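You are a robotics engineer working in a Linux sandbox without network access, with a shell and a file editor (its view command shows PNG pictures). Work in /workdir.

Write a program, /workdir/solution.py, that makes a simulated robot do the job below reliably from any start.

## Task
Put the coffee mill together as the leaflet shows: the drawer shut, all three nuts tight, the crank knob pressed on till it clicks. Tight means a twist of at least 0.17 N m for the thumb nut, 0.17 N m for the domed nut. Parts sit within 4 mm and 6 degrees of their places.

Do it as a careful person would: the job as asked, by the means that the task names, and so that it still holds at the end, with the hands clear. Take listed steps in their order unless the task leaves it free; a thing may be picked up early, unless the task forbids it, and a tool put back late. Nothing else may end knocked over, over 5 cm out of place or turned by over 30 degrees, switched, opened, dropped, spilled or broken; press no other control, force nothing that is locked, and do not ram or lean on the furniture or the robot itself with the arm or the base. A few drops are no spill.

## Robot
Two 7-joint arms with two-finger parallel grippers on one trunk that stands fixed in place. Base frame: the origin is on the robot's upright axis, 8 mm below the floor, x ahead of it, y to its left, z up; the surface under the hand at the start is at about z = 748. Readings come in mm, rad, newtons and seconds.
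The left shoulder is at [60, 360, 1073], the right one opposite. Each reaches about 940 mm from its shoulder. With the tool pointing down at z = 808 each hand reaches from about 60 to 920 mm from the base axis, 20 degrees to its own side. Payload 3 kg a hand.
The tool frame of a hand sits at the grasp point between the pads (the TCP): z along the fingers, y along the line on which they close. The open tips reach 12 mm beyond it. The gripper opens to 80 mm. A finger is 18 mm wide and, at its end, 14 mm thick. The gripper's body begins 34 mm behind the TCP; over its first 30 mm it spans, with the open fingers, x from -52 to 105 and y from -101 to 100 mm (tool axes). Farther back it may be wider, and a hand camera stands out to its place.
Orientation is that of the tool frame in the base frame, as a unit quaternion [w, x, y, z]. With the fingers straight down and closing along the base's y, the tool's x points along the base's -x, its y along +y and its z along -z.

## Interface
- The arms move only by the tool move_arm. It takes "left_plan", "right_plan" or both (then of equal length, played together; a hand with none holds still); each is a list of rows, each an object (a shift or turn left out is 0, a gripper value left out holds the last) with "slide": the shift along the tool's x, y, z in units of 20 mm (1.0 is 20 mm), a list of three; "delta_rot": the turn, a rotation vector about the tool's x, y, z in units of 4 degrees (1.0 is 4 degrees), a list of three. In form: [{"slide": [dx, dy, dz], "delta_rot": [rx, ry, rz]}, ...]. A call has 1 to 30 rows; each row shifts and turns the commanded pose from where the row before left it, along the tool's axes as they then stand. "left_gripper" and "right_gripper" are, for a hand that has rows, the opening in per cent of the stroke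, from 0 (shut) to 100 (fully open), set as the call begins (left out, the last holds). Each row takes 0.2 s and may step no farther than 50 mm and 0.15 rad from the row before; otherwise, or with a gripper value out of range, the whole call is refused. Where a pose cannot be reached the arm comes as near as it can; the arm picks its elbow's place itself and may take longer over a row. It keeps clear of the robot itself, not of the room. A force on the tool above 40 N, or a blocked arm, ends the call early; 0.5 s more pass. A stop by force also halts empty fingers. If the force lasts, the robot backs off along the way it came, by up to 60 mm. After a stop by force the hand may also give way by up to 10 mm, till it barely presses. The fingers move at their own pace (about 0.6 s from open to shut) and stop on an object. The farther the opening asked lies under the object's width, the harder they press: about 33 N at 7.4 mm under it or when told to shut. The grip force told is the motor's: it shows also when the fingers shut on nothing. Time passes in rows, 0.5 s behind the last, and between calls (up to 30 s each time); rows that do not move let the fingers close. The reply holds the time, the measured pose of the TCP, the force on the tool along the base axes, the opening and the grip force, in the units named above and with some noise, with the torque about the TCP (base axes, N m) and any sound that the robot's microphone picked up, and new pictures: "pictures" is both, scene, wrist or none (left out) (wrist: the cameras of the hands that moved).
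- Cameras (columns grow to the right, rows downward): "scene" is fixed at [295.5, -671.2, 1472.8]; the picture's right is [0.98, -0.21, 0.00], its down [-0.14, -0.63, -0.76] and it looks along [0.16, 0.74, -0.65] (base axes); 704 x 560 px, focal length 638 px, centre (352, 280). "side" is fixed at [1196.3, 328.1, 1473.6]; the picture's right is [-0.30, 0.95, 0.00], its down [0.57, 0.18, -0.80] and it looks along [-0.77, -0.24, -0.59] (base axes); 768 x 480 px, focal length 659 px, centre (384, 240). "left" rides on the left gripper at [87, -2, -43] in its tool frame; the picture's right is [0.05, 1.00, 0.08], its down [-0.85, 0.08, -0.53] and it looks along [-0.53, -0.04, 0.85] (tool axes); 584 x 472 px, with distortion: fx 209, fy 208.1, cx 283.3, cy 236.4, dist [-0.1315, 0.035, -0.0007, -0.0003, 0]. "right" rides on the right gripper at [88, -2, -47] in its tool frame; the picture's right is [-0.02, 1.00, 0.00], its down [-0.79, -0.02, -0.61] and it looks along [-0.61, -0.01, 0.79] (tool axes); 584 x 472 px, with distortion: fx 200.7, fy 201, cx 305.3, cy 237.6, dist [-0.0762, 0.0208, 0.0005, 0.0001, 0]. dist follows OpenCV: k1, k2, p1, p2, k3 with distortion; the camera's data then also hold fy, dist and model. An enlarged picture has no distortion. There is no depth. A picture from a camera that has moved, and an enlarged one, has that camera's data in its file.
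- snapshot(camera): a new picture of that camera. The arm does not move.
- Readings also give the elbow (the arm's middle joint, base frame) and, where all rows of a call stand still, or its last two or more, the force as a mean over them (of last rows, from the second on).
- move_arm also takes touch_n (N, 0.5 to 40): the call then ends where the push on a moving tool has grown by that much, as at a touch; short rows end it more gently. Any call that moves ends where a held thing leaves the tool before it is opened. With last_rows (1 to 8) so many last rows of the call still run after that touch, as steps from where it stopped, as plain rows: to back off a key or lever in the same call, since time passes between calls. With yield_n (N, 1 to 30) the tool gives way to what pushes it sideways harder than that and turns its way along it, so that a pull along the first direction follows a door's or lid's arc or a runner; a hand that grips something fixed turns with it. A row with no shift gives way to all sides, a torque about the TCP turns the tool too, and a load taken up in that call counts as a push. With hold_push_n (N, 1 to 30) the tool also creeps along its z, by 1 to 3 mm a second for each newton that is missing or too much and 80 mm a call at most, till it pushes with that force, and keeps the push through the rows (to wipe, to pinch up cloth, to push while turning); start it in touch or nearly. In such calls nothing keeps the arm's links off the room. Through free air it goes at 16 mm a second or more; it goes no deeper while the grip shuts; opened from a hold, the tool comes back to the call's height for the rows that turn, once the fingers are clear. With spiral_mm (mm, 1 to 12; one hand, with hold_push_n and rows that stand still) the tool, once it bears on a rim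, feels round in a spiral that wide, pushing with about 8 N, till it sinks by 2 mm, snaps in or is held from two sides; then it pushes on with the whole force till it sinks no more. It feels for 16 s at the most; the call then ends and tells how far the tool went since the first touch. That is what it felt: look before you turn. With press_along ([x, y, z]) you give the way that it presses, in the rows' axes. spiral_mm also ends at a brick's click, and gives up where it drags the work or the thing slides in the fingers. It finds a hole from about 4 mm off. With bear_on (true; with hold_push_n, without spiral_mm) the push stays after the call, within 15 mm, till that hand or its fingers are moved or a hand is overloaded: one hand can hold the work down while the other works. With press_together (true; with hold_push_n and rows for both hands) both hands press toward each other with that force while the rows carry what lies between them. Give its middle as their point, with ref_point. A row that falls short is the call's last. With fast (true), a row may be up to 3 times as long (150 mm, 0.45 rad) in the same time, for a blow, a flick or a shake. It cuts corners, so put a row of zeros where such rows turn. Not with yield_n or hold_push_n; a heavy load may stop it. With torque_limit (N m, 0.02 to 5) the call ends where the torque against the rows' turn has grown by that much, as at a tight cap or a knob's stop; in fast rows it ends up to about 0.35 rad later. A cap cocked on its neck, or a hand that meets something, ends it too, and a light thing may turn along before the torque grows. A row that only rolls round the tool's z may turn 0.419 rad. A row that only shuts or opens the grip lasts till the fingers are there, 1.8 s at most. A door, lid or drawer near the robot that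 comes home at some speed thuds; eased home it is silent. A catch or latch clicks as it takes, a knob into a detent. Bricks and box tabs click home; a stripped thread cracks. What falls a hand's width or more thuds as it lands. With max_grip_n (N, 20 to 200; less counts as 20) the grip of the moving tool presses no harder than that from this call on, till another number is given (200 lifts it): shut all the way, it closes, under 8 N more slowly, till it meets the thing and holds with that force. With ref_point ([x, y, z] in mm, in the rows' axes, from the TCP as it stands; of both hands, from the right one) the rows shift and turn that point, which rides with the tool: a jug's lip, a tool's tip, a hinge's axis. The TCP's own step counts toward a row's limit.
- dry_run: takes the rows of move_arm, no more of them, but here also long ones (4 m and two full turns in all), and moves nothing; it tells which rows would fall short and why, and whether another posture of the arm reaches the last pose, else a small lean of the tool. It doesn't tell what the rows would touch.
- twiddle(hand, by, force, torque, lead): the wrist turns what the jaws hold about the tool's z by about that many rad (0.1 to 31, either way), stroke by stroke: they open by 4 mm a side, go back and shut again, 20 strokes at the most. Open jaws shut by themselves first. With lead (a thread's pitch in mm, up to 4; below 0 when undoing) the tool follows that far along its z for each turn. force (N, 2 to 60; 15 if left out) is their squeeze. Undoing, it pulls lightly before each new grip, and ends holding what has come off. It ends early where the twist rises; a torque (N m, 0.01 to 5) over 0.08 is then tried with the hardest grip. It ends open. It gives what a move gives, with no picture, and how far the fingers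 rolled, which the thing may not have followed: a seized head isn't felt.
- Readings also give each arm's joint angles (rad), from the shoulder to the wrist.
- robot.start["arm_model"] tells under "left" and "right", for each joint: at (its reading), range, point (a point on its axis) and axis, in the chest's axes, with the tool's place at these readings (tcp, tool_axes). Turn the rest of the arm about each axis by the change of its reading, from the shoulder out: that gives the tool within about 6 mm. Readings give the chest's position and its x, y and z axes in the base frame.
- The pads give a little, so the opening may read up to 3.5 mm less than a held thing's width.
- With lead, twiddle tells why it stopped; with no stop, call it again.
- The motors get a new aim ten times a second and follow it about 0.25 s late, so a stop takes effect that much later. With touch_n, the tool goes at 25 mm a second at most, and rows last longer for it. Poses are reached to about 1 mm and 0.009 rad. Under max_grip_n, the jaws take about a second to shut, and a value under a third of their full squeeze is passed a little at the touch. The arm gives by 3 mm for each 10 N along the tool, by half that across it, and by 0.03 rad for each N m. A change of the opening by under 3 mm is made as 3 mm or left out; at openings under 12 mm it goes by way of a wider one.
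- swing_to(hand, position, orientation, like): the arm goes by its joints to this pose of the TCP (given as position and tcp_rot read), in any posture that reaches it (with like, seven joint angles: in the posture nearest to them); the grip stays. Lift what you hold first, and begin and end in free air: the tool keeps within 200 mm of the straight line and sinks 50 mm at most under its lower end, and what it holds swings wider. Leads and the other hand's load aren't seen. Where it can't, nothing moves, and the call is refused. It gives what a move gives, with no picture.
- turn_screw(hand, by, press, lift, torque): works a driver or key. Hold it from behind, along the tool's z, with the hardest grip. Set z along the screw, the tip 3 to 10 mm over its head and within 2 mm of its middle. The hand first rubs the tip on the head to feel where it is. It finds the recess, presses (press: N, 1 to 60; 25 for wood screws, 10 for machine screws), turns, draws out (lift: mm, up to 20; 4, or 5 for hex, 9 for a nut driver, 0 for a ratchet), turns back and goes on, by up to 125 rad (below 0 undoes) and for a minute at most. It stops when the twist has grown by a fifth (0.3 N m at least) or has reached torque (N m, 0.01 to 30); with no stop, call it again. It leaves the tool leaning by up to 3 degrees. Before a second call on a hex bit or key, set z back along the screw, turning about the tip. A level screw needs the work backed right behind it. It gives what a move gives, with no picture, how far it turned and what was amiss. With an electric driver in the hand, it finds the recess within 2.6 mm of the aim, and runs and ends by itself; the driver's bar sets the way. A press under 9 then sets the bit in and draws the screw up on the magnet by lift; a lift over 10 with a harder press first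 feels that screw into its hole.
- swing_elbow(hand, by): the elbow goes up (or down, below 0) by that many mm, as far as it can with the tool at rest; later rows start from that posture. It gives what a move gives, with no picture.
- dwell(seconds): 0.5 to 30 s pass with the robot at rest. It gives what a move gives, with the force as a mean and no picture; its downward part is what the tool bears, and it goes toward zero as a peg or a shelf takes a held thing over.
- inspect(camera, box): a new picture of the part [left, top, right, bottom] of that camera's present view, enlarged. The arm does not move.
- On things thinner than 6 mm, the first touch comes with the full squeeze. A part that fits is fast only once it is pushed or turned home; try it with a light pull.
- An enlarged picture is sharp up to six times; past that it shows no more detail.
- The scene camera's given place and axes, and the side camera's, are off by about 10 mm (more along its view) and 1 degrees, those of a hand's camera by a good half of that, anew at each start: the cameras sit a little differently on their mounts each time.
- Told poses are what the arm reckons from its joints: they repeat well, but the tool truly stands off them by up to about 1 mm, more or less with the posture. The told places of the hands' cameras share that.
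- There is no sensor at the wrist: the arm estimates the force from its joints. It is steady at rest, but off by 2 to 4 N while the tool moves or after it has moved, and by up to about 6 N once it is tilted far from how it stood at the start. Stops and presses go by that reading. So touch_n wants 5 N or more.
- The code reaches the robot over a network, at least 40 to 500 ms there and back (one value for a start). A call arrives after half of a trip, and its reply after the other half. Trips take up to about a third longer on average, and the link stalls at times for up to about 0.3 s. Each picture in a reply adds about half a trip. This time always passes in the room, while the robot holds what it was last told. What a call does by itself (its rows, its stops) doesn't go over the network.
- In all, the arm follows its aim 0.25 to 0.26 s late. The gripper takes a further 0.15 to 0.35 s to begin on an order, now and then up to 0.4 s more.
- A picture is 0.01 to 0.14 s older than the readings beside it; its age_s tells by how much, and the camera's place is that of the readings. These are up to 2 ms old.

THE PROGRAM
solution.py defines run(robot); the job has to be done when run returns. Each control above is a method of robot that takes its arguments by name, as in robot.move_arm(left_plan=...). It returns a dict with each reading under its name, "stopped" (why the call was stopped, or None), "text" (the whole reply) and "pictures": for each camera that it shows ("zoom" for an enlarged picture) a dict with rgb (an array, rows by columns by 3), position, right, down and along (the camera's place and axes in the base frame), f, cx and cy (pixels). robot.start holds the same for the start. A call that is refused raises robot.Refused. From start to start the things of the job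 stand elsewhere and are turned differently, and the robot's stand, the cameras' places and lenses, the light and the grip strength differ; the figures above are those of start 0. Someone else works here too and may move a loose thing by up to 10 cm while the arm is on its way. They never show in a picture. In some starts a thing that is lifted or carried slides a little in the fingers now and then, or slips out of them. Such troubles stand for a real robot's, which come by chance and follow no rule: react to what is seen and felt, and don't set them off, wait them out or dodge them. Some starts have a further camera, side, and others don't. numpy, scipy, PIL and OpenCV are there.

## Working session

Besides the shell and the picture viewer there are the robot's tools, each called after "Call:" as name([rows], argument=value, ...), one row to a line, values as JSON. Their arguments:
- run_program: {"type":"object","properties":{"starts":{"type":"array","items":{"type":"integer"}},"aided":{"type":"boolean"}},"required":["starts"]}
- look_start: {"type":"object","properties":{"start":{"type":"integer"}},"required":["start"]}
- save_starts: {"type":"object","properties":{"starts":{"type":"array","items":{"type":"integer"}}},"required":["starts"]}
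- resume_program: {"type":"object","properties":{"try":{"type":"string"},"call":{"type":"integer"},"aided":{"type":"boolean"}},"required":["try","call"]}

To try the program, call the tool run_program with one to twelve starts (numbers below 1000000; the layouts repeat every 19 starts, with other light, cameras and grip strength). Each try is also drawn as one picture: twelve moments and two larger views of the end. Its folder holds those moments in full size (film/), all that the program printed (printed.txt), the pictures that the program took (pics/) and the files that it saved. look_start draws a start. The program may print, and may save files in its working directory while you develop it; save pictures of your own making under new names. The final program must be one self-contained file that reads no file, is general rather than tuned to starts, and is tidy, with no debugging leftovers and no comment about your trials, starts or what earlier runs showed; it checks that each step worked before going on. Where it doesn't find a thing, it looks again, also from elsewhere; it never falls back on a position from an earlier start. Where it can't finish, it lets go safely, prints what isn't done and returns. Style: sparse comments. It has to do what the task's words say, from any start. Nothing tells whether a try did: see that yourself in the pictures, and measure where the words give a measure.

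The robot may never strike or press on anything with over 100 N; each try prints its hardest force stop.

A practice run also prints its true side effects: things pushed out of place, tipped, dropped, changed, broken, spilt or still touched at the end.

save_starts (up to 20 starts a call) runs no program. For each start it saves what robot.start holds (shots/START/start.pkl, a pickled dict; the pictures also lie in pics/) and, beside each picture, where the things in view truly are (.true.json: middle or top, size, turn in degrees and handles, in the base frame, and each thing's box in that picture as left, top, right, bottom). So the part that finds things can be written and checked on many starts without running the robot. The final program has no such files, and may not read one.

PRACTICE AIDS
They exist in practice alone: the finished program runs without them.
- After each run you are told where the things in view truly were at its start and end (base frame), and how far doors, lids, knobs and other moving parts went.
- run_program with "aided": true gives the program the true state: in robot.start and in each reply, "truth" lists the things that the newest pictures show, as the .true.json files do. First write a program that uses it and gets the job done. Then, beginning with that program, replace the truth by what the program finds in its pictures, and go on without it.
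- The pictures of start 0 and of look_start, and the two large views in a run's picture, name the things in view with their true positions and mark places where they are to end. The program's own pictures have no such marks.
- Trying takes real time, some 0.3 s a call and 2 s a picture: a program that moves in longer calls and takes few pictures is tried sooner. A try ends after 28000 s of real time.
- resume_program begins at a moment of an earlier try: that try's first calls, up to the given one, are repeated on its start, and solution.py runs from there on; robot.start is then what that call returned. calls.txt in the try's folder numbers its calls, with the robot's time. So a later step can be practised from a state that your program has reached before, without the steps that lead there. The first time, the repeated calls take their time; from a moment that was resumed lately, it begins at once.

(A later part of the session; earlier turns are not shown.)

View /workdir/runs/066_start150/film.png

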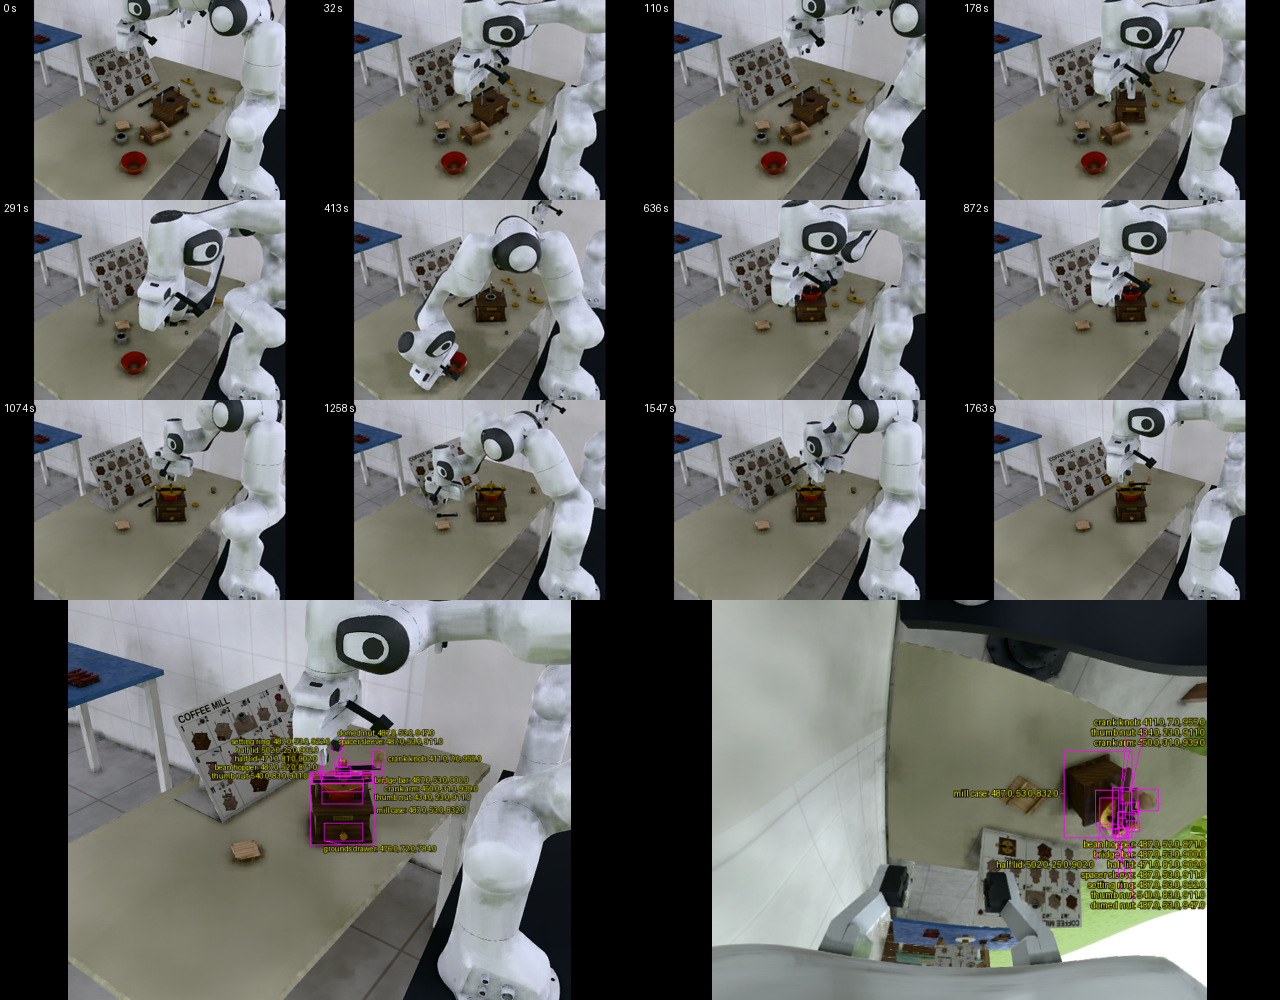

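```bash
cd /workdir && python3 build.py final && cp solution.py /tmp/final_2.py && grep -n "DEV\|trace_\|now()\|ps(\|open(\|pickle\|print(" solution.py | grep -v "grips(\|def \|props(\|slips(\|steps(" | head -20; python3 -m pyflakes solution.py 2>&1 | head; grep -v "#DEV" src/h_fit.py
```

```text
2592 lines
2537:                print(f'{trouble}; trying again')
2586:        print('The mill is put together.')
2588:        print(f'Gave up: {trouble}. Not done: {", ".join(f.kind for f in undone)}.')
2592:        print(f'The hands are not clear: {trouble}.')
python3.13: No module named pyflakes


# ---------------------------------------------------------------- fitting the parts

PITCH, TIGHT, NUT_GRIP, BACKLASH = 1.0, 0.24, 26, 5.0


def likeliest(aims, landings):
    """Where to try next for a hole that has been missed so far; it is less sure along the camera's view."""
    grid = np.mgrid[-3:3.01:0.15, -2.1:2.11:0.15].transpose(1, 2, 0)
    chance = (1 + ((grid / [1.3, 0.9]) ** 2).sum(-1)) ** -2.5
    for points, weight in ((aims, 0.25), (landings, 0.75)):
        for point in points:
            chance *= 1 - weight * np.exp(-(norm(grid - point, axis=-1) / 0.42) ** 4)
    return grid.reshape(-1, 2)[cv2.GaussianBlur(chance, (0, 0), 2).argmax()]


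def ramp(a, b, step):
    """Angles from a to b that begin gently."""
    done = np.cumsum(np.minimum(step / 3 * np.arange(1, 99), step))
    return [*(a + np.sign(b - a) * done[done < abs(b - a)]), b]


class Fitter(Planner):
    def look_past_load(self, arm, points):
        view = arm.look(points)
        view.blockers += [(arm.load.mesh, arm.T @ arm.hold)] if arm.load else []
        return view

    def look_at_mill(self, arm):
        points = np.vstack([t.cloud()[::20] for t in self.mill()])
        return self.look_past_load(arm, points[points[:, 2] > self.table + (90 if self.part('ring').seated else 0)])

    def spin(self, degrees):
        """Turns the model of the spindle and of all that turns with it."""
        axis = self.part('spindle').T
        for thing in self.mill():
            if thing.kind in ('spindle', 'setting ring', 'crank', 'domed nut', 'knob'):
                thing.T = axis @ turn(EZ, degrees) @ inv(axis) @ thing.T

    def sight_host(self, host, views):
        lean = 0.3 if self.part('bridge').seated else 1.0
        prior, reach, step = ([0.5, 0.5, 0.2, 0, 0, 3], 3, 4) if host.kind == 'crank' else ([0, 0, 0.2, lean, lean, 6], 2, 15)
        fits = [self.refit(host, views, prior, reach, host.T @ turn(EZ, step * k)) for k in (0, -1, 1, -2, 2, 3)]
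        host.T = clearly_better(best_fit(fits), fits[0])[0]

    def way_in(self, fitting, way):
        """The part's pose when it has that far still to go, on whatever it is threaded onto."""
        T = self.case.T @ short_of(fitting._replace(seat=self.sized(fitting.seat)), way)
        host = fitting.host and self.part(fitting.host).T
        if fitting.kind == 'lid':
            T = T @ shift(y=np.interp(way, [0, 5.5, 12], [0, -1, 3]))  # past the bridge, then inside the hopper's rim
        elif fitting.host == 'crank':
            T[:2, 3] = apply(host, np.array([CRANK_PIN_X, 0, 20]) * self.scale)[:2]
        elif fitting.host:
            T[:2, 3] = apply(host, [0, 0, T[2, 3] - host[2, 3]])[:2]
        return T @ turn(EZ, wrap(yaw_of(host) - yaw_of(T), 90)) if fitting.kind in ('setting ring', 'crank') else T

    def halts(self, fitting):
        """Where the part may come to rest on its way in; a drawer that is half out droops, a spindle off its bearing leans."""
        ledge = self.on_case(shift(0, -CASE_LEDGE, CASE_FLOOR))
        poses = [ledge @ turn(EX, 4 * (fitting.kind == 'drawer' and way > 50)) @ inv(ledge) @ self.way_in(fitting, way)
                 for way in np.arange(0, fitting.depth, 4)]
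        if fitting.kind == 'spindle':
            poses += [self.on_case(turn(EZ, yaw) @ LEANING_SPINDLE) for yaw in range(0, 360, 9)]
        return poses

    def line_up(self, arm, fitting, path):
        """Brings the load before its place, and looks how the two stand."""
        depth = fitting.depth * self.scale
        aside = 26 * (fitting.kind in ('bridge', 'crank'))
        before = (lambda: shift(z=4) @ path(depth + 17)) if fitting.kind == 'drawer' else (lambda: path(depth + 10))
        height = max(50, self.table + 190 - before()[2, 3])
        self.travel(arm, arm.drawn_in(shift(z=height) @ before() @ inv(arm.hold) @ shift(y=aside)))
        self.check_hold(arm)
        views = [self.look_at_mill(arm)]
        self.sight_mill(views, 4)
        size = 50 if fitting.kind in ('drawer', 'ring', 'spindle', 'hopper', 'lid') else 18
        near = apply(path(0.0), block(-size, size, -size, size, -5, min(depth, 50) + 5).V)
        views.append(self.look_past_load(arm, near))
        arm.move(before() @ inv(arm.hold) @ shift(y=aside), 12)
        views.append(self.look_past_load(arm, near))
        self.sight_mill(views)
        if fitting.host:
            self.sight_host(self.part(fitting.host), views[1:])
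        self.check_hold(arm)

    def lower(self, arm, fitting, path, pecks=16, lift=3.0):
        """Lowers the load along its path, feeling round where it meets an edge; tells how far it has still to go."""
        across = np.array([unit(np.cross(EZ, arm.T[:3, 1])), unit(arm.T[:3, 1] * [1, 1, 0])])
        depth, spread, offset, twist = fitting.depth * self.scale, fitting.spread, np.zeros(2), 0.0

        def tool(way):
            return pose(spread * offset @ across) @ path(way) @ turn(EZ, twist) @ inv(arm.hold)

        def left():
            return (arm.T @ arm.hold - path(0.0))[2, 3]

        def aside():
            return across @ (arm.T @ arm.hold - path(left()))[:3, 3] / spread

        above, start = (tool(min(depth + way, left())) for way in (8, 2.5))
        arm.go(between(arm.aim, above, 4) + between(above, start, 2))
        arm.home_in(start, point=arm.hold[:3, 3], tries=2)
        for _ in range(5):
            arm.follow([tool(way) for way in np.arange(left() - 1, fitting.release - 4, -1.5)], touch_n=7)
            edge, aims, landings, drift = left(), [offset], [aside()], np.zeros(2)
            if edge < fitting.release + fitting.slack:
                break
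            for peck in range(pecks if edge > depth - 4 else pecks // 2):
                aims.append(likeliest(aims, landings))
                offset, twist = aims[-1] - drift, fitting.play * (0, 1, -1, 2, -2)[peck % 5]
                lifted = shift(z=tool(edge + lift)[2, 3] - arm.aim[2, 3]) @ arm.aim
                down = [tool(edge + way) for way in (lift, 1.5, 0, -1.5, -3)]
                arm.go([lifted, *between(lifted, down[0], 8), *down], rest=0)
                landings.append(aside())
                drift += (aside() - aims[-1]) / (peck + 3)
                if left() < edge - 1.6:
                    break
            else:
                break
        return left()

    def straddle(self, arm, fitting, path):
        """Gets the bridge over the shoulder of the loose spindle by sight, then onto the studs; tells the way left."""
        spindle, shoulder = self.part('spindle'), SPINDLE_SHOULDER * self.scale * EZ
        for _ in range(14):
            left = self.lower(arm, fitting._replace(release=17.5 * self.scale, play=0.0), path, 4)
            if left < 19.7 * self.scale:
                spindle.T = self.on_case(LEAFLET[2].seat) @ turn(EZ, yaw_of(spindle.T) - yaw_of(self.case.T))
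                arm.move(shift(z=1.3) @ arm.T, 2)
                return self.lower(arm, fitting, path, 24, 1.5)
            spindle.T = shift(z=(arm.T @ arm.hold)[2, 3] - apply(spindle.T, shoulder)[2]) @ spindle.T
            arm.move(shift(z=3) @ arm.T, 3)
            view = self.look_past_load(arm, apply(arm.T @ arm.hold, block(-12, 12, -12, 12, 0, 32).V))
            leans = [turn(EX, a) @ turn(EY, b) for a, b, _ in [(0, 0, 0), *circle(1, 0, 6)]]
            spindle.T = best_fit(self.refit(spindle, [view], [0, 0, 0, 2, 2, 2], 2, spindle.T @ lean) for lean in leans)[0]
        return left

    def tip_in(self, arm, fitting, path):
        """Dips one side of the ring into its hole, brings it up to the wall and lowers the other; tells the way left."""
        depth, cloud = fitting.depth * self.scale, self.cloud(arm.load)

        def tool(side, deep, aside, tilt):
            T = path(depth - deep)
            return pose(T[:3, 3] + aside * side) @ turn(np.cross(EZ, side), tilt) @ pose(R=T) @ inv(arm.hold)

        back = unit(np.cross(arm.T[:3, 1], EZ))
        side = max(back, -back, key=lambda side: min(self.room(arm, tool(side, 2, 1, 7), arm.width, cloud), 3))
        course = [tool(side, *at) for at in ((-5, -1.5, 7), (-0.6, -1.5, 7), (0.3, 1.8, 7), (4, 1.8, 4), (7, 0.5, 0),
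                                             (depth + 3, 0.3, 0))]
        arm.go(between(arm.aim, course[0], 3, 0.03))
        arm.home_in(course[0], point=arm.hold[:3, 3], tries=2)
        for _ in range(3):
            rest = [T for A, B in zip(course, course[1:]) for T in between(A, B, 1.2, 0.02)]
            arm.follow([T for T in rest if (T @ arm.hold)[2, 3] < (arm.T @ arm.hold)[2, 3] + 0.3], touch_n=10)
            left = (arm.T @ arm.hold - path(0.0))[2, 3]
            if left < fitting.slack:
                break
        return left

    def slide_in(self, arm, fitting, path):
        """Enters the drawer by one corner, squares it and slides it in; tells how far it has still to go."""
        depth, side = fitting.depth * self.scale, np.sign(arm.grip.G[0, 3])
        corner = shift(side * DRAWER_HALF * self.scale, depth)

        def tool(deep, aside, z, askew=0.0):
            lean = turn(EZ, 7 * side * askew) @ turn(EY, 1.5 * side * askew) @ turn(EX, -1 - askew)
            return path(depth - deep) @ corner @ shift(side * aside, 0, z) @ lean @ inv(corner) @ inv(arm.hold)

        def deep():
            return depth + (inv(path(0.0)) @ arm.T @ arm.hold)[1, 3]

        for aside, z in ((1.2, -1.0), (3.0, -2.0), (0.0, 0.0)):
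            course = [tool(-3.5, aside - 4, 4, 1), tool(-3.5, aside - 4, z, 1), tool(5, aside - 4, z, 1),
                      tool(6, aside, z, 1), tool(8, aside, z), tool(14, aside / 2, z / 2)]
            arm.go(between(arm.aim, course[0], 3, 0.03))
            arm.home_in(course[0], point=(arm.hold @ corner)[:3, 3], tries=2)
            arm.follow([T for A, B in zip(course, course[1:]) for T in between(A, B, 1.5, 0.015)], touch_n=10)
            self.sight_mill([self.look_at_mill(arm)], 1.5, [shift(y=y) for y in (0, 4, 8, 12)], 5)
            if deep() > 9:
                arm.touch(tool(depth - fitting.release * self.scale, 0, 0), 10, 3)
                return depth - deep()
            arm.move(tool(-7, 0, 0), 3)
            arm.move(tool(-12, 0, 4), 3)
            self.check_hold(arm)
        return depth

    def look_over(self, arm, thing, *starts, moves=(np.eye(4),)):
        """Looks at a part from where the hand is and from higher up; tells whether it is near one of the poses."""
        views = [arm.look(thing.corners(20))]
        arm.move(arm.drawn_in(shift(z=55) @ arm.aim), 14)
        views += [arm.look(thing.corners(20)), self.look_at_mill(arm)]
        starts = [inv(self.case.T) @ T for T in (thing.T, *starts)]
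        for view in views:
            view.blockers.append(thing.solid)
        self.sight_mill(views, 3, moves)
        if thing.kind == 'knob':
            self.sight_host(self.part('crank'), views)
        for view in views:
            view.blockers.pop()
        prior = [1.5, 1.5, 0.3, 0.2, 0.2, 1] if thing.kind == 'drawer' else [1.5, 1.5, 3, 2, 2, 4]
        fits = [self.refit(thing, views[:2], prior, 3, self.case.T @ T) for T in starts]
        thing.T, quality = best_fit(fits)
        return quality + thing.leeway > MILL_FIT

    def off_seat(self, thing, fitting):
        """How far the part is short of its seat, how far beside its way there, and how much it leans."""
        off = inv(self.way_in(fitting, 0.0)) @ thing.T
        way = (short_of(fitting, 1.0) - fitting.seat)[:3, 3]
        return off[:3, 3] @ way, norm(np.cross(off[:3, 3], way)), angle(off[:3, 2], EZ)

    def in_place(self, thing, fitting):
        short, beside, lean = self.off_seat(thing, fitting)
        loose_fit = fitting.slack > 3
        return (-3 < short < fitting.slack + 0.5 and beside < (8 if fitting.kind == 'drawer' else 3)
                and lean < (12 if loose_fit else 5.5) and all(arm.load is not thing for arm in self.arms))

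    def put_on(self, thing, fitting):
        hold = self.fetch(thing, fitting)
        arm, way_round = hold.arm, pose(R=inv(self.on_case(fitting.seat)) @ hold.T)

        def path(way):
            return self.way_in(fitting, way) @ way_round

        self.line_up(arm, fitting, path)
        thing.guesses = [inv(self.case.T) @ T @ way_round for T in self.halts(fitting)]
        ways_in = {'drawer': self.slide_in, 'ring': self.tip_in, 'spindle': partial(self.lower, pecks=32),
                   'bridge': self.straddle, 'lid': partial(self.lower, pecks=6)}
        left, depth = ways_in.get(fitting.kind, self.lower)(arm, fitting, path), fitting.depth * self.scale
        if left > {'spindle': 4.5, 'bridge': 15.0, 'lid': 4.0}.get(fitting.kind, depth - 2.2):
            arm.go([path(way) @ inv(arm.hold) for way in np.arange(left + 3, max(left, depth) + 16, 3)])
            raise Trouble(f'the {thing.kind} did not go in')
        self.let_go(arm, hold.opening)
        if not self.look_over(arm, thing, *self.case.T @ thing.guesses):
            raise Trouble(f'the {thing.kind} is not where it was let go', thing)

    def mount(self, fitting):
        thing = self.next_part(fitting)
        if not self.in_place(thing, fitting):
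            if fitting.kind == 'drawer' and not self.roomy:
                self.make_room()
            self.put_on(thing, fitting)
        if not self.in_place(thing, fitting):
            raise Trouble(f'the {thing.kind} is not in its place')
        if fitting.slack < 3 and fitting.kind not in ('spindle', 'crank'):
            self.level(thing)
        thing.seated = True
        return thing

    def level(self, thing):
        seat = self.on_case(next(f.seat for f in LEAFLET if f.kind == thing.kind))
        thing.T = shift(*thing.T[:2, 3], seat[2, 3]) @ turn(EZ, yaw_of(thing.T))

    def slide_home(self, arm, drawer, fitting):
        """Lifts the drawer level by its knob, so that it passes under the bar in the case, and slides it home."""
        knob, hold, site = self.sized(pose(DRAWER_KNOB)), inv(arm.T) @ drawer.T, self.case.T

        def tool(way):
            lift = np.interp(way, [0, 40], [1, 3])
            return self.way_in(fitting, way) @ knob @ shift(z=lift) @ turn(EX, -lift / 2) @ inv(knob) @ inv(hold)

        way = self.off_seat(drawer, fitting)[0]
        arm.go(between(arm.aim, tool(way + 2), 1.5, 0.02))
        if way > 46:
            stopped = arm.touch(tool(42), 10, 2)
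            self.sight_mill([self.look_at_mill(arm)], 1.5, [shift(y=y) for y in (0, 4, 8, 12)], 5)
            if stopped or self.case.T is not site:
                return
        arm.touch(tool(-3.5), 12, 2)

    def shut(self, drawer, fitting):
        arms = self.pushers(self.case.T, self.cloud(drawer, self.case), 1)
        if not arms:
            self.make_room()
            raise Trouble('there was no room to push the drawer')
        arm, width, drawer.seated = arms[0], WAISTS['drawer'][0][3] * self.scale, False
        self.travel(arm, shift(z=38) @ self.on_case(short_of(fitting, 66) @ AT_DRAWER_KNOB), width + 12)
        views = [self.look_at_mill(arm), arm.look(apply(self.case.T, block(-50, 50, -170, -50, 0, 60).V))]
        self.sight_mill(views[:1], 4)
        drawer.T, quality = best_fit(self.refit(drawer, views[1:], [1, 2, 2, 2, 0.3, 1.5], 3, T, T) for T in self.halts(fitting))
        T = drawer.T @ self.sized(AT_DRAWER_KNOB)
        course = between(arm.aim, shift(z=22) @ T, 5) + between(shift(z=22) @ T, T, 3)
        if quality + self.case.leeway < MILL_FIT or not arm.follow(course, touch_n=10):
            raise Trouble('the hand did not get to the knob of the drawer', self.case)
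        arm.home_in(T, tries=2)
        arm.fingers(0)
        if abs(arm.width - width) < 3:
            self.slide_home(arm, drawer, fitting)
        arm.fingers(width + 9)
        arm.move(pose(35 * EZ - 15 * self.case.T[:3, 1]) @ arm.T, 6)
        if not self.look_over(arm, drawer, *self.halts(fitting)) or self.off_seat(drawer, fitting)[0] > 2.2:
            raise Trouble('the drawer is not shut')
        drawer.seated = self.closed = True

    def come_over(self, arm, thing, yaw, opening):
        """Brings the hand over a part of the mill and finds just where it is."""
        top = apply(thing.T, [0, 0, thing.mesh.V[:, 2].max() + TIP])
        self.travel(arm, tool_pose(top + 75 * EZ, yaw), 45)
        views = [self.look_at_mill(arm), arm.look(thing.corners(16))]
        self.sight_mill(views[:1], 4)
        top = apply(thing.T, [0, 0, thing.mesh.V[:, 2].max() + TIP])
        arm.move(tool_pose(top + 16 * EZ, yaw), 14)
        views.append(arm.look(thing.corners(16)))
        self.sight_mill(views)
        fits = [self.refit(thing, views[1:], [1, 1, 2, 1, 1, 0], 2, shift(z=z) @ thing.T) for z in (0, -3, -6, 3)]
        thing.T, quality = clearly_better(best_fit(fits), fits[0])
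        if quality + self.case.leeway < MILL_FIT:
            raise Trouble(f'the {thing.kind} is not where it was', self.case)
        arm.fingers(opening)

    def handiest(self, thing, lift):
        """The arm that stands most easily over a part."""
        p = thing.middle + lift * EZ
        return min(self.arms, key=lambda arm: arm.strain(tool_pose(p, arm.easy_yaw(p))) + arm.miss(pose(p))[0] / 500)

    def screw(self, arm, nut, fitting, first, last):
        """Runs the nut down in strokes between two yaws; tells whether it then stands the twist that makes it tight."""
        seat, height = self.way_in(fitting, 0.0)[:3, 3], max(self.off_seat(nut, fitting)[0], 0)
        grip = self.grips[nut.kind][0]

        def tool(yaw):
            return tool_pose(seat + (max(height - 0.6, 0) + grip.G[2, 3]) * EZ, yaw)

        def stroke(end, step, **limit):
            arm.follow([arm.aim, *map(tool, ramp(first, end, step))], rest=0, grip=0, max_grip_n=NUT_GRIP, **limit)
            held, stopped, yaw = arm.width, arm.stopped, first + wrap(lean_and_yaw(arm.aim)[1] - first + 160) - 160
            if abs(held - grip.width) > 3.5 or stopped and 'torque' not in stopped:
                raise Trouble(f'the fingers lost the {nut.kind}')
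            arm.go([arm.aim, *map(tool, ramp(yaw, first, 23.5))], rest=0, grip=grip.width + 7)
            return bool(stopped)

        if arm.touch(tool(first), 10, 3) and arm.miss(tool(first))[0] > 2:
            raise Trouble(f'the fingers met something by the {nut.kind}')
        arm.home_in(tool(first), tries=2)
        while height > -0.4:
            stroke(last, 23.5)
            height -= PITCH * (first - last) / 360
        for _ in range(int(900 / (first - last))):
            if all(stroke(first - 60, 6, torque_limit=TIGHT) for _ in range(2)):
                for _ in range(2):
                    stroke(first - 80, 10)  # the pads slip before the thread is harmed
                return True
            stroke(last, 23.5)
        return False

    def tighten(self, nut, fitting):
        opening = self.grips[nut.kind][0].width + 7
        if nut.kind == 'thumb nut':
            arm, sweep, stud = self.handiest(nut, 100), 130, self.sized(fitting.seat)
            yaw = arm.easy_yaw(nut.middle)
            moves = [stud @ turn(EZ, -a) @ inv(stud) for a in range(0, 45, 4)]  # a tight nut may take the mill along
        else:
            teams = list(self.teams(self.case.T, yaw_of(self.part('crank').T)))
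            if not teams:
                raise Trouble('found no way to hold the crank')
            _, arm, yaw = min(teams, key=lambda team: team[0] + 2 * sum(abs(wrap(team[2] - b)) < 12 for b in self.posts))
            sweep, moves = 40, [np.eye(4)]
            self.posts.append(yaw)
        self.come_over(arm, nut, yaw, opening)
        other = self.other(arm)
        if fitting.host:
            self.fly(other, shift(z=30) @ self.post(self.case.T, yaw, 80), 0)
            other.move(self.post(self.case.T, yaw, 30), 12)
            other.move(self.post(self.case.T, yaw), 6)
        above = arm.aim
        try:
            arm.move(tool_pose(above[:3, 3], yaw + sweep))
            tight = self.screw(arm, nut, fitting, yaw + sweep, yaw - sweep)
        finally:
            arm.fingers(opening)
            lifted = pose(above[:3, 3], arm.aim)
            arm.go(between(arm.aim, lifted, 8) + arm.arc(lifted, above, 8))
            if fitting.host:
                other.move(self.post(self.case.T, yaw - 5, 30), 6)
                other.move(shift(z=30) @ self.post(self.case.T, yaw, 80), 12)
                self.fly(other, self.berth(other, nut.middle))
                self.spin(yaw + 13 - yaw_of(self.part('crank').T))
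                self.level(self.part('crank'))
        before, nut.T = nut.T, self.way_in(fitting, 0.0)
        seen = self.look_over(arm, nut, before, shift(z=3) @ nut.T, moves=moves)
        if not seen or self.off_seat(nut, fitting)[0] > 1.5 or not tight:
            raise Trouble(f'the {nut.kind} is not tight')

    def sight_crank(self, arm):
        crank, axis = self.part('crank'), self.part('spindle').T
        view = arm.look(apply(self.case.T, circle(100 * self.scale, 185 * self.scale)))
        prior = [0.4, 0.4, 0.3, 0, 0, 5]
        T, quality = self.refit(crank, [view], prior, 8)
        if quality < SURE_FIT:
            starts = (axis @ turn(EZ, yaw) @ inv(axis) @ crank.T for yaw in range(0, 360, 6))
            T, quality = best_fit(fit(crank.mesh, T, [view], prior, 5, [self.part('domed nut').solid]) for T in starts)
        self.spin(yaw_of(T) - yaw_of(crank.T))

    def point_crank(self):
        """Turns the crank, by the tight domed nut, the way that the leaflet shows."""
        nut, grip = self.part('domed nut'), self.grips['domed nut'][0]
        arm = self.handiest(nut, 110)
        for within in (1.0, 1.0, 1.2, 1.5, 1.8, 3.0):
            p, yaw = apply(nut.T, grip.G[:3, 3]), arm.easy_yaw(nut.middle)
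            self.travel(arm, tool_pose(p + 105 * EZ, yaw), 45)
            self.sight_crank(arm)
            self.sight_mill([self.look_at_mill(arm)], 3)
            error = wrap(yaw_of(self.case.T) + BACKLASH / 5 - yaw_of(self.part('crank').T))
            if abs(error) < within:
                return
            self.come_over(arm, nut, yaw - error / 2, grip.width + 7)
            p = apply(nut.T, grip.G[:3, 3])
            arm.touch(tool_pose(p, yaw - error / 2), 10, 3)
            arm.go([arm.aim] + [tool_pose(p, yaw + error * k) for k in -np.cos(np.linspace(0, np.pi, int(abs(error) / 5) + 4)) / 2],
                   rest=3, grip=0, max_grip_n=NUT_GRIP)
            arm.fingers(grip.width + 7)
            self.spin(error)
            arm.move(shift(z=35) @ arm.aim, 8)
        raise Trouble('the crank does not point the way of the leaflet')

    def press(self, knob, fitting):
        arm = self.handiest(knob, 100)
        yaw = arm.easy_yaw(knob.middle)
        self.come_over(arm, knob, yaw, 0)
        seat = self.way_in(fitting, 0.0)
        home = tool_pose(apply(seat, [0, 0, knob.mesh.V[:, 2].max() + TIP]), yaw)
        arm.home_in(shift(z=self.off_seat(knob, fitting)[0] + 4) @ home, tries=2)
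        for force in (14, 22, 31):
            arm.touch(shift(z=-20) @ home, force)
            clicked = 'snap' in arm.text or 'click' in arm.text
            if clicked:
                break
        arm.move(shift(z=30) @ home, 6)
        before, knob.T = knob.T, seat
        if not self.look_over(arm, knob, before) or self.off_seat(knob, fitting)[0] > (2.5 if clicked else 1.0):
            raise Trouble('the knob has not clicked on')
```

```bash
cd /workdir && cat src/a_geom.py src/c_parts.py | grep -v "#DEV"
```

```text
"""Puts the coffee mill together.

The parts are found by fitting models of their edges to pictures from the hand cameras. The program clears room for
the case, then fits the parts in the leaflet's order. It checks each step by sight and feel, and where one has not
worked it finds the things again and repeats it.
"""
from collections import namedtuple
from copy import copy
from functools import partial
from itertools import islice

import cv2
import numpy as np
from scipy.spatial import cKDTree
from scipy.spatial.transform import Rotation

EX, EY, EZ = np.eye(3)
inv, norm = np.linalg.inv, np.linalg.norm


# ---------------------------------------------------------------- poses

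def rot(vector):
    return cv2.Rodrigues(np.asarray(vector, float))[0]


def rotvec(R):
    return Rotation.from_matrix(R[:3, :3]).as_rotvec()


def pose(p=(0, 0, 0), R=None):
    T = np.eye(4)
    T[:3, 3] = p
    if R is not None:
        T[:3, :3] = R[:3, :3]
    return T


def shift(x=0.0, y=0.0, z=0.0):
    return pose((x, y, z))


def turn(axis, degrees):
    return pose(R=rot(np.asarray(axis) * np.radians(degrees)))


def apply(T, points):
    return np.asarray(points, float) @ T[:3, :3].T + T[:3, 3]


def unit(v):
    return v / np.maximum(norm(v, axis=-1, keepdims=True), 1e-12)


def wrap(degrees, period=360.0):
    return (degrees + period / 2) % period - period / 2


def yaw_of(T):
    return np.degrees(np.arctan2(T[1, 0], T[0, 0]))


def angle(a, b):
    return np.degrees(np.arccos(np.clip(unit(a) @ unit(b), -1, 1)))


def nudge(T, d):
    """T shifted by d[:3] and turned about its own origin by d[3:] (degrees), in base axes."""
    return pose(T[:3, 3] + d[:3], rot(np.radians(d[3:6])) @ T[:3, :3])


# ---------------------------------------------------------------- meshes

class Mesh:
    """Triangles, and the edges between them that can show in a picture."""

    def __init__(self, vertices, triangles):
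        self.V, self.F = np.asarray(vertices, float), np.asarray(triangles, int)
        self.sketches, self._edges, self._cloud = {}, None, None

    def __add__(self, other):
        return Mesh(np.vstack([self.V, other.V]), np.vstack([self.F, other.F + len(self.V)]))

    def moved(self, T):
        return Mesh(apply(T, self.V), self.F)

    def scaled(self, factor):
        return Mesh(self.V * factor, self.F)

    def box(self, margin=0.0):
        return np.c_[self.V.min(0) - margin, self.V.max(0) + margin].reshape(1, 6)

    def corners(self, margin=0.0):
        return block(*self.box(margin)[0]).V

    def cloud(self):
        """Points spread over the surface."""
        if self._cloud is None:
            spacing = np.clip(np.ptp(self.V, axis=0).max() / 32, 3.0, 12.0)
            points = [self.V]
            for a, b, c in self.V[self.F]:
                n = int(max(norm(b - a), norm(c - a), norm(c - b)) / spacing) + 1
                i, j = np.triu_indices(n + 1)
                points.append(a + np.outer(i / n, b - a) + np.outer((j - i) / n, c - a))
            points = np.vstack(points)
            self._cloud = points[np.unique(np.round(points / spacing), axis=0, return_index=True)[1]]
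        return self._cloud

    def edges(self):
        if self._edges is None:
            a, b, c = self.V[self.F].transpose(1, 0, 2)
            normals = unit(np.cross(b - a, c - a))
            pairs = np.sort(np.vstack([self.F[:, [0, 1]], self.F[:, [1, 2]], self.F[:, [2, 0]]]), axis=1)
            order = np.lexsort(pairs.T)
            pairs, face = pairs[order], order % len(self.F)
            twin = np.flatnonzero((pairs[1:] == pairs[:-1]).all(1))
            n1, n2 = normals[face[twin]], normals[face[twin + 1]]
            bend = (n1 * n2).sum(1)
            keep = bend < 0.99999
            self._edges = pairs[twin][keep], n1[keep], n2[keep], bend[keep] < 0.6
        return self._edges


def loft(rings, closed=False):
    """A solid through rings of equally many points; a closed one has a bore instead of caps."""
    n, k = len(rings[0]), len(rings)
    i = np.arange(n)
    j = (i + 1) % n
    V, F = list(rings), []
    for lo in range(k if closed else k - 1):
        a, b = lo * n, (lo + 1) % k * n
        F += [np.c_[a + i, a + j, b + j], np.c_[a + i, b + j, b + i]]
    if not closed:
        V += [rings[0].mean(0)[None], rings[-1].mean(0)[None]]
        F += [np.c_[0 * i + k * n, j, i], np.c_[0 * i + k * n + 1, (k - 1) * n + i, (k - 1) * n + j]]
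    return Mesh(np.vstack(V), np.vstack(F))


def circle(r, z, n=36, phase=0.0):
    a = (np.arange(n) + phase) * 2 * np.pi / n
    return np.c_[r * np.cos(a), r * np.sin(a), np.full(n, float(z))]


def lathe(*profile, closed=False, n=36):
    return loft([circle(r, z, n) for r, z in profile], closed)


def oblong(x0, x1, y0, y1, z):
    return np.array([[x1, y1, z], [x0, y1, z], [x0, y0, z], [x1, y0, z]], float)


def block(x0, x1, y0, y1, z0, z1):
    return loft([oblong(x0, x1, y0, y1, z0), oblong(x0, x1, y0, y1, z1)])


def frame(a, b, z, n=32):
    """n points round a rectangle of half sizes a and b, in step with those of a circle."""
    p = circle(1.0, z, n)
    p[:, :2] *= [a, b] / np.abs(p[:, :2]).max(1, keepdims=True)
    return p


def holed_plate(a, b, r, z0, z1):
    return loft([frame(a, b, z0), frame(a, b, z1), circle(r, z1, 32), circle(r, z0, 32)], closed=True)


# ---------------------------------------------------------------- the mill (nominal mm; each start has its own scale)

CASE_TOP, CASE_FRONT, CASE_FLOOR, CASE_LEDGE = 95.0, 56.9, 11.6, 66.3
STUD_X, STUD_SHOULDER, STUD_TOP = 59.1, 143.4, 162.0
SPINDLE_SHOULDER = 110.6
DRAWER_HALF, DRAWER_KNOB = 39.55, (0, -23.0, 23.8)
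LID_KNOB_Y, CRANK_PIN_X, REST_TOP = 30.45, 85.9, 13.3


def segment(r, y, z, n=25):
    a = np.linspace(np.arcsin(y / r), np.pi - np.arcsin(y / r), n)
    return np.c_[r * np.cos(a), r * np.sin(a), np.full(n, z)]


def cog(z):
    a = np.radians(np.arange(4)[:, None] * 90 + 3.75 * np.array([2, 3, 6, 7, 9, 10, 14, 15, 17, 18, 21, 22])).ravel()
    r = np.tile([17.5, 19.0, 19.0, 17.5], 12)
    return np.c_[r * np.cos(a), r * np.sin(a), np.full(48, z)]


def square_hole():
    return block(-3.55, 3.55, -3.55, 3.55, 7.4, 7.52)


def case_mesh():
    def face(a, z0, z1, y):
        return np.array([[a, y, z1], [a, y, z0], [-a, y, z0], [-a, y, z1]])

    stud = lathe((5.24, CASE_TOP), (5.24, STUD_SHOULDER), (2.85, STUD_SHOULDER), (2.85, 160.5), (1.9, STUD_TOP), n=20)
    walls = loft([face(40.66, 11.42, 53.46, 48), face(40.66, 11.42, 53.46, -CASE_FRONT),
                  face(64.5, 11.41, 84.25, -CASE_FRONT), face(64.5, 11.41, 84.25, CASE_FRONT)])
    return (block(-73.8, 73.8, -CASE_LEDGE, CASE_LEDGE, 0.9, 11.4) + walls + holed_plate(72.2, 62.65, 23.4, 84.25, CASE_TOP)
            + block(-23.85, 23.85, -CASE_FRONT - 0.1, -CASE_FRONT, 63.6, 76.6)
            + stud.moved(shift(STUD_X)) + stud.moved(shift(-STUD_X)))


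def part_meshes():
    hole, rail = lathe((3.43, -0.02), (3.43, 7.27), n=24), block(-3.7, 3.7, -46, 46, 4, REST_TOP)
    return {
        'case': case_mesh(),
        'drawer': loft([oblong(-39.55, 39.55, 0, 101.1, 0), oblong(-39.55, 39.55, 0, 101.1, 40.1),
                        oblong(-35.58, 35.58, 0.1, 97.1, 40.1), oblong(-35.58, 35.58, 0.1, 97.1, 3.5)])
        + block(-45.17, 45.17, -7.8, 0.2, 0.7, 45.8)
        + lathe((4.1, 7.8), (4.1, 19.5), (9.55, 19.5), (9.55, 27.6), n=24).moved(shift(z=23.8) @ turn(EX, 90)),
        'ring': lathe((22.88, 0.2), (22.88, 21.4), (26.7, 21.4), (26.7, 31.8), (17.9, 31.8), (17.9, 0.2), closed=True),
        'spindle': lathe((2.4, 0), (2.4, 7.3), (15.3, 7.3), (15.3, 13.5), (6.5, 41.3), (4.73, 41.3), (4.73, SPINDLE_SHOULDER), n=24)
        + block(-3.15, 3.15, -3.15, 3.15, SPINDLE_SHOULDER, 128.6) + lathe((2.83, 128.6), (2.83, 138.5), (1.85, 140), n=20),
        'hopper': lathe((30.47, 0.5), (30.47, 13.5), (49.5, 38.45), (49.5, 47.5), (46.6, 47.5), (46.6, 39.5),
                        (25.86, 11.2), (27.2, 10.6), (27.2, 0.5), closed=True, n=60),
        'bridge': block(-70.45, 70.45, -10.4, 10.4, 0, 7.25) + lathe((5.2, -0.02), (5.2, 7.27), n=24)
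        + hole.moved(shift(STUD_X)) + hole.moved(shift(-STUD_X)),
        'thumb nut': lathe((7.5, 0), (7.5, 2.9), (11.8, 2.9), (11.8, 12), (9.5, 12.65), (4, 12.65), (3.2, 11.88))
        + lathe((3.2, 11), (3.2, 11.9)),
        'lid': loft([segment(45.55, 12.35, 0), segment(45.55, 12.35, 6.05)])
        + loft([segment(50.8, 11.6, 6.05), segment(50.8, 11.6, 8.45)])
        + lathe((4.66, 8.45), (4.66, 11.3), (6.65, 13.3), (6.65, 22.3), (5.15, 23.8), n=24).moved(shift(y=LID_KNOB_Y)),
        'sleeve': lathe((8.6, 0), (8.6, 12.65), (5.5, 12.65), (5.2, 0), closed=True),
        'setting ring': loft([cog(0), cog(7.5)]) + square_hole(),
        'crank': block(-10.32, 10.32, -10.32, 10.32, 0, 10.6) + block(-3.62, 3.62, -3.62, 3.62, -0.02, 10.62)
        + block(10.32, 93.3, -6.55, 6.55, 0.9, 6.4)
        + lathe((3.8, 6.4), (3.8, 23.7), (2.8, 24.7), n=20).moved(shift(CRANK_PIN_X)),
        'domed nut': lathe((7.47, 0), (7.47, 3.15), (10.9, 3.15), (10.9, 12.25), (7.5, 12.65), (7.5, 15.15),
                           (3.65, 18.55)),
        'knob': lathe((4.6, 12), (4.6, 0), (10.43, 0), (10.43, 17.73))
        + lathe((10.5, 17.73), (15.07, 23.7), (15.07, 34.2), (12.7, 37.55), (6.2, 39.9)),
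        'rest': block(-66.5, 66.5, -47, 47, 0, 4) + rail.moved(shift(40.5)) + rail.moved(shift(-40.5)),
        'holder': block(-28.6, 28.6, -28.6, 28.6, 0, 5) + lathe((22.9, 5), (22.9, 22.7), (16.5, 22.7), (16.5, 10.5)),
    }


def leaflet_meshes(width):
    """The lower rim of the leaning leaflet, by which it is found, and the room that it takes up."""
    a = width / 2
    bars = block(-a, a, 0, 2, 0, 1), block(-a, 2 - a, 2, 130, 0, 1), block(a - 2, a, 2, 130, 0, 1)
    solid = loft([oblong(-a - 10, a + 10, 0, 0.95 * a, 0), oblong(-a - 10, a + 10, 0.93 * a, 0.95 * a, 1.29 * a)])
    return [bar.moved(turn(EX, 54)) for bar in bars], solid


ROUND = 24
TURNS = {'case': 1, 'drawer': 1, 'spindle': 4, 'bridge': 2, 'lid': 1, 'setting ring': 4, 'crank': 1,
         'rest': 2, 'holder': 4}
# the ways in which a part can lie, other than upright
TIPPED = {
    'drawer': [turn(EY, 90), turn(EY, -90), turn(EX, 183.2), turn(EX, -90)],
    'ring': [turn(EY, 79.8), turn(EY, 180)],
    'spindle': [turn(EY, 95.7)],
    'hopper': [turn(EY, 63.4), turn(EY, 180)],
    'bridge': [turn(EX, 90)],
    'thumb nut': [turn(EY, 90), turn(EY, 180)],
    'lid': [*(turn(EX, tilt) for tilt in (132, -134.5, 180, 83)), *(turn(unit([-0.3, y, 0]), 150.5) for y in (-0.39, 0.39))],
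    'sleeve': [turn(EY, 90)],
    'setting ring': [turn(EY, 90) @ turn(EZ, roll) for roll in (0, 10, 20)],
    'crank': [turn(EX, 90), turn(EX, -90), turn(EY, 190.2)],
    'domed nut': [turn(EY, 90), turn(EY, 139)],
    'knob': [turn(EY, tilt) for tilt in (78.9, 99, 125, 180)],
    'holder': [turn(EY, 180)],
}
# the ranges of log(red / green), log(green / blue) and log(brightness)
BRASS, STEEL = ((-0.1, 0.7, 3.3), (0.55, 3.0, 5.1)), ((-0.2, -0.15, 4.0), (0.3, 0.42, 5.5))
IRON, WOOD = ((-0.5, -0.25, 2.0), (0.35, 0.45, 3.8)), ((0.05, 0.15, 3.5), (0.55, 1.2, 5.3))
STUFF = {'ring': STEEL, 'spindle': STEEL, 'sleeve': STEEL, 'bridge': IRON, 'crank': IRON, 'lid': BRASS, 'thumb nut': BRASS,
         'setting ring': BRASS, 'domed nut': BRASS, 'hopper': ((0.6, -0.3, 2.8), (2.2, 1.6, 4.5))}
# where a part that lies on a wrong side can be pinched: x, y, z, its width there and the yaw of the pads
WAISTS = {'drawer': [(*DRAWER_KNOB, 18.6, -90)], 'ring': [(0, 0, 25.0, 53.0, 0)], 'hopper': [(0, 0, 7.0, 60.6, 0)],
          'thumb nut': [(0, 0, 6.0, 23.0, 0)], 'sleeve': [(0, 0, 6.3, 16.6, 0)], 'domed nut': [(0, 0, 7.7, 21.4, 0)],
          'setting ring': [(0, 0, 3.7, 37.3, yaw) for yaw in (0, 30, 60)], 'knob': [(0, 0, 9.0, 20.5, 0)],
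          'crank': [(70, 0, 3.6, 13.1, 0), (CRANK_PIN_X, 0, 20.0, 7.2, 90), (CRANK_PIN_X, 0, 20.0, 7.2, -90)]}
# the heights at which a fallen part may come to lie in or on another thing
PERCHES = {'case': CASE_TOP, 'drawer': 3.5, 'lid': 8.45, 'rest': 4.0}
LEANING_SPINDLE = shift(-5.4, 0, 61.6) @ turn(EY, 22.5)
LOOK_ALIKE = {'thumb nut': 'domed nut', 'domed nut': 'thumb nut'}

# seat: the part's pose on the case; depth: its way in from the first contact; release: how far short of the seat the
# hand lets it go; slack: how far short it may come to rest; spread, play: how widely it is shifted and turned while
# feeling for its way in; host: what it is threaded onto
Fitting = namedtuple('Fitting', 'kind seat depth release slack spread play host', defaults=(0.0, 2.2, 1.0, 0.0, None))
LEAFLET = [
    Fitting('drawer', shift(0, -CASE_FRONT, CASE_FLOOR), 101.0, release=59.0, slack=82.0),
    Fitting('ring', shift(z=74.5), 20.5),
    Fitting('spindle', shift(z=54.2), 52.0, spread=1.6),
    Fitting('hopper', shift(z=CASE_TOP), 10.4),
    Fitting('bridge', shift(z=STUD_SHOULDER), 50.5, release=8.0, play=1.0, host='spindle'),
    Fitting('thumb nut', shift(STUD_X, 0, 150.8), 11.7, slack=8.8, spread=2.0),
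    Fitting('thumb nut', shift(-STUD_X, 0, 150.8), 11.7, slack=8.8, spread=2.0),
    Fitting('lid', shift(z=136.4), 14.0),
    Fitting('lid', shift(z=136.4) @ turn(EZ, 180), 14.0),
    Fitting('sleeve', shift(z=150.8), 43.2, host='spindle'),
    Fitting('setting ring', shift(z=164.8), 29.2, play=7.0, host='spindle'),
    Fitting('crank', shift(z=172.2), 21.8, play=7.0, host='spindle'),
    Fitting('domed nut', shift(z=182.8), 11.2, slack=8.8, spread=2.0, host='spindle'),
    Fitting('knob', shift(CRANK_PIN_X, 0, 180.1), 16.8, slack=10.0, spread=2.0, host='crank'),
]

# G: the tool's pose in the part's frame; exact: whether the part can be fitted from this grip
Grip = namedtuple('Grip', 'G width cost exact')
DOWN = pose(R=np.diag([-1.0, 1.0, -1.0]))
AT_DRAWER_KNOB = pose(DRAWER_KNOB) @ turn(EZ, -90) @ turn(EY, 41) @ DOWN @ shift(-3, 0, -6.5)


def slant(grip):
    return angle(-grip.G[:3, 2], EZ)


def pinches(kind, scale):
    return [Grip(pose(np.array(point) * scale) @ turn(EZ, side) @ turn(EY, pitch) @ turn(EZ, yaw) @ DOWN @ shift(aside, 0, -7.5),
                 width * scale, 0.0, False) for *point, width, side in WAISTS.get(kind, [])
            for pitch in range(20, 91 if point[0] == CRANK_PIN_X else 166, 5) for yaw in (0, 180) for aside in (-3.5, 3.5)]


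def part_grips(scale):
    def grips(point, width, yaws=(0,), exact=15, roll=0, cost=0.0, pitches=(0, -15, 15, -26, 26, -36, 36, -45, 45)):
        return [Grip(pose(np.array(point) * scale) @ turn(EX, roll) @ turn(EZ, yaw) @ turn(EY, pitch) @ DOWN,
                     width * scale, cost, abs(pitch) <= exact) for pitch in pitches for yaw in yaws]

    both, round_about, never = (0, 180), range(0, 360, 30), -1
    return {
        'case': [g for y in (-42.5, 42.5) for g in grips((0, y, 88), 41.3, both, pitches=(0,))],
        'drawer': [g for x in (-37.57, 37.57) for g in grips((x, 18, 40), 3.5, (90,), 20, pitches=(-20,))
                   + grips((x, 40, 38), 3.5, (90, -90), never)] + grips((0, 99.1, 38), 3.5, both, never, cost=2.0),
        'ring': grips((0, 0, 35.5), 52.6),
        'spindle': grips((0, 0, 123), 6.4, exact=26) + grips((-7.6, 0, 96), 9.2, exact=51, pitches=(-51,))
        + [g for x in (-1, 1) for g in grips((4 * x, 0, 58), 9.0, exact=never, pitches=(96 * x, 76 * x))],
        'hopper': grips((0, 44.8, 35.5), 4.6, both, roll=-33),
        'bridge': grips((0, 0, 14.5), 20.7, exact=0),
        'thumb nut': grips((0, 0, 15), 22),
        'lid': grips((0, LID_KNOB_Y, 24.5), 12, round_about),
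        'sleeve': grips((0, 0, 14.2), 16),
        'setting ring': grips((0, 0, 13.6), 37.3, (0, 30, 60), 0),
        'crank': grips((0, 0, 14.5), 20.6, both, 0) + grips((35, 0, 14), 13.1, both, never, cost=1.0)
        + grips((CRANK_PIN_X, 0, 21), 6, round_about, never, cost=3.0),
        'domed nut': grips((0, 0, 15.5), 21),
        'knob': grips((0, 0, 31), 29.3, pitches=(0, -15, 15)) + grips((-2.5, 0, 31.5), 29.3, exact=42, pitches=(-42,))
        + [g for x in (-1, 1) for g in grips((3 * x, 0, 29.5), 29.3, exact=never, pitches=(79 * x, 59 * x, 99 * x))]
        + grips((0, 7, 20), 39.3, both, never, -90, 2.0, (0,)),
    }
```

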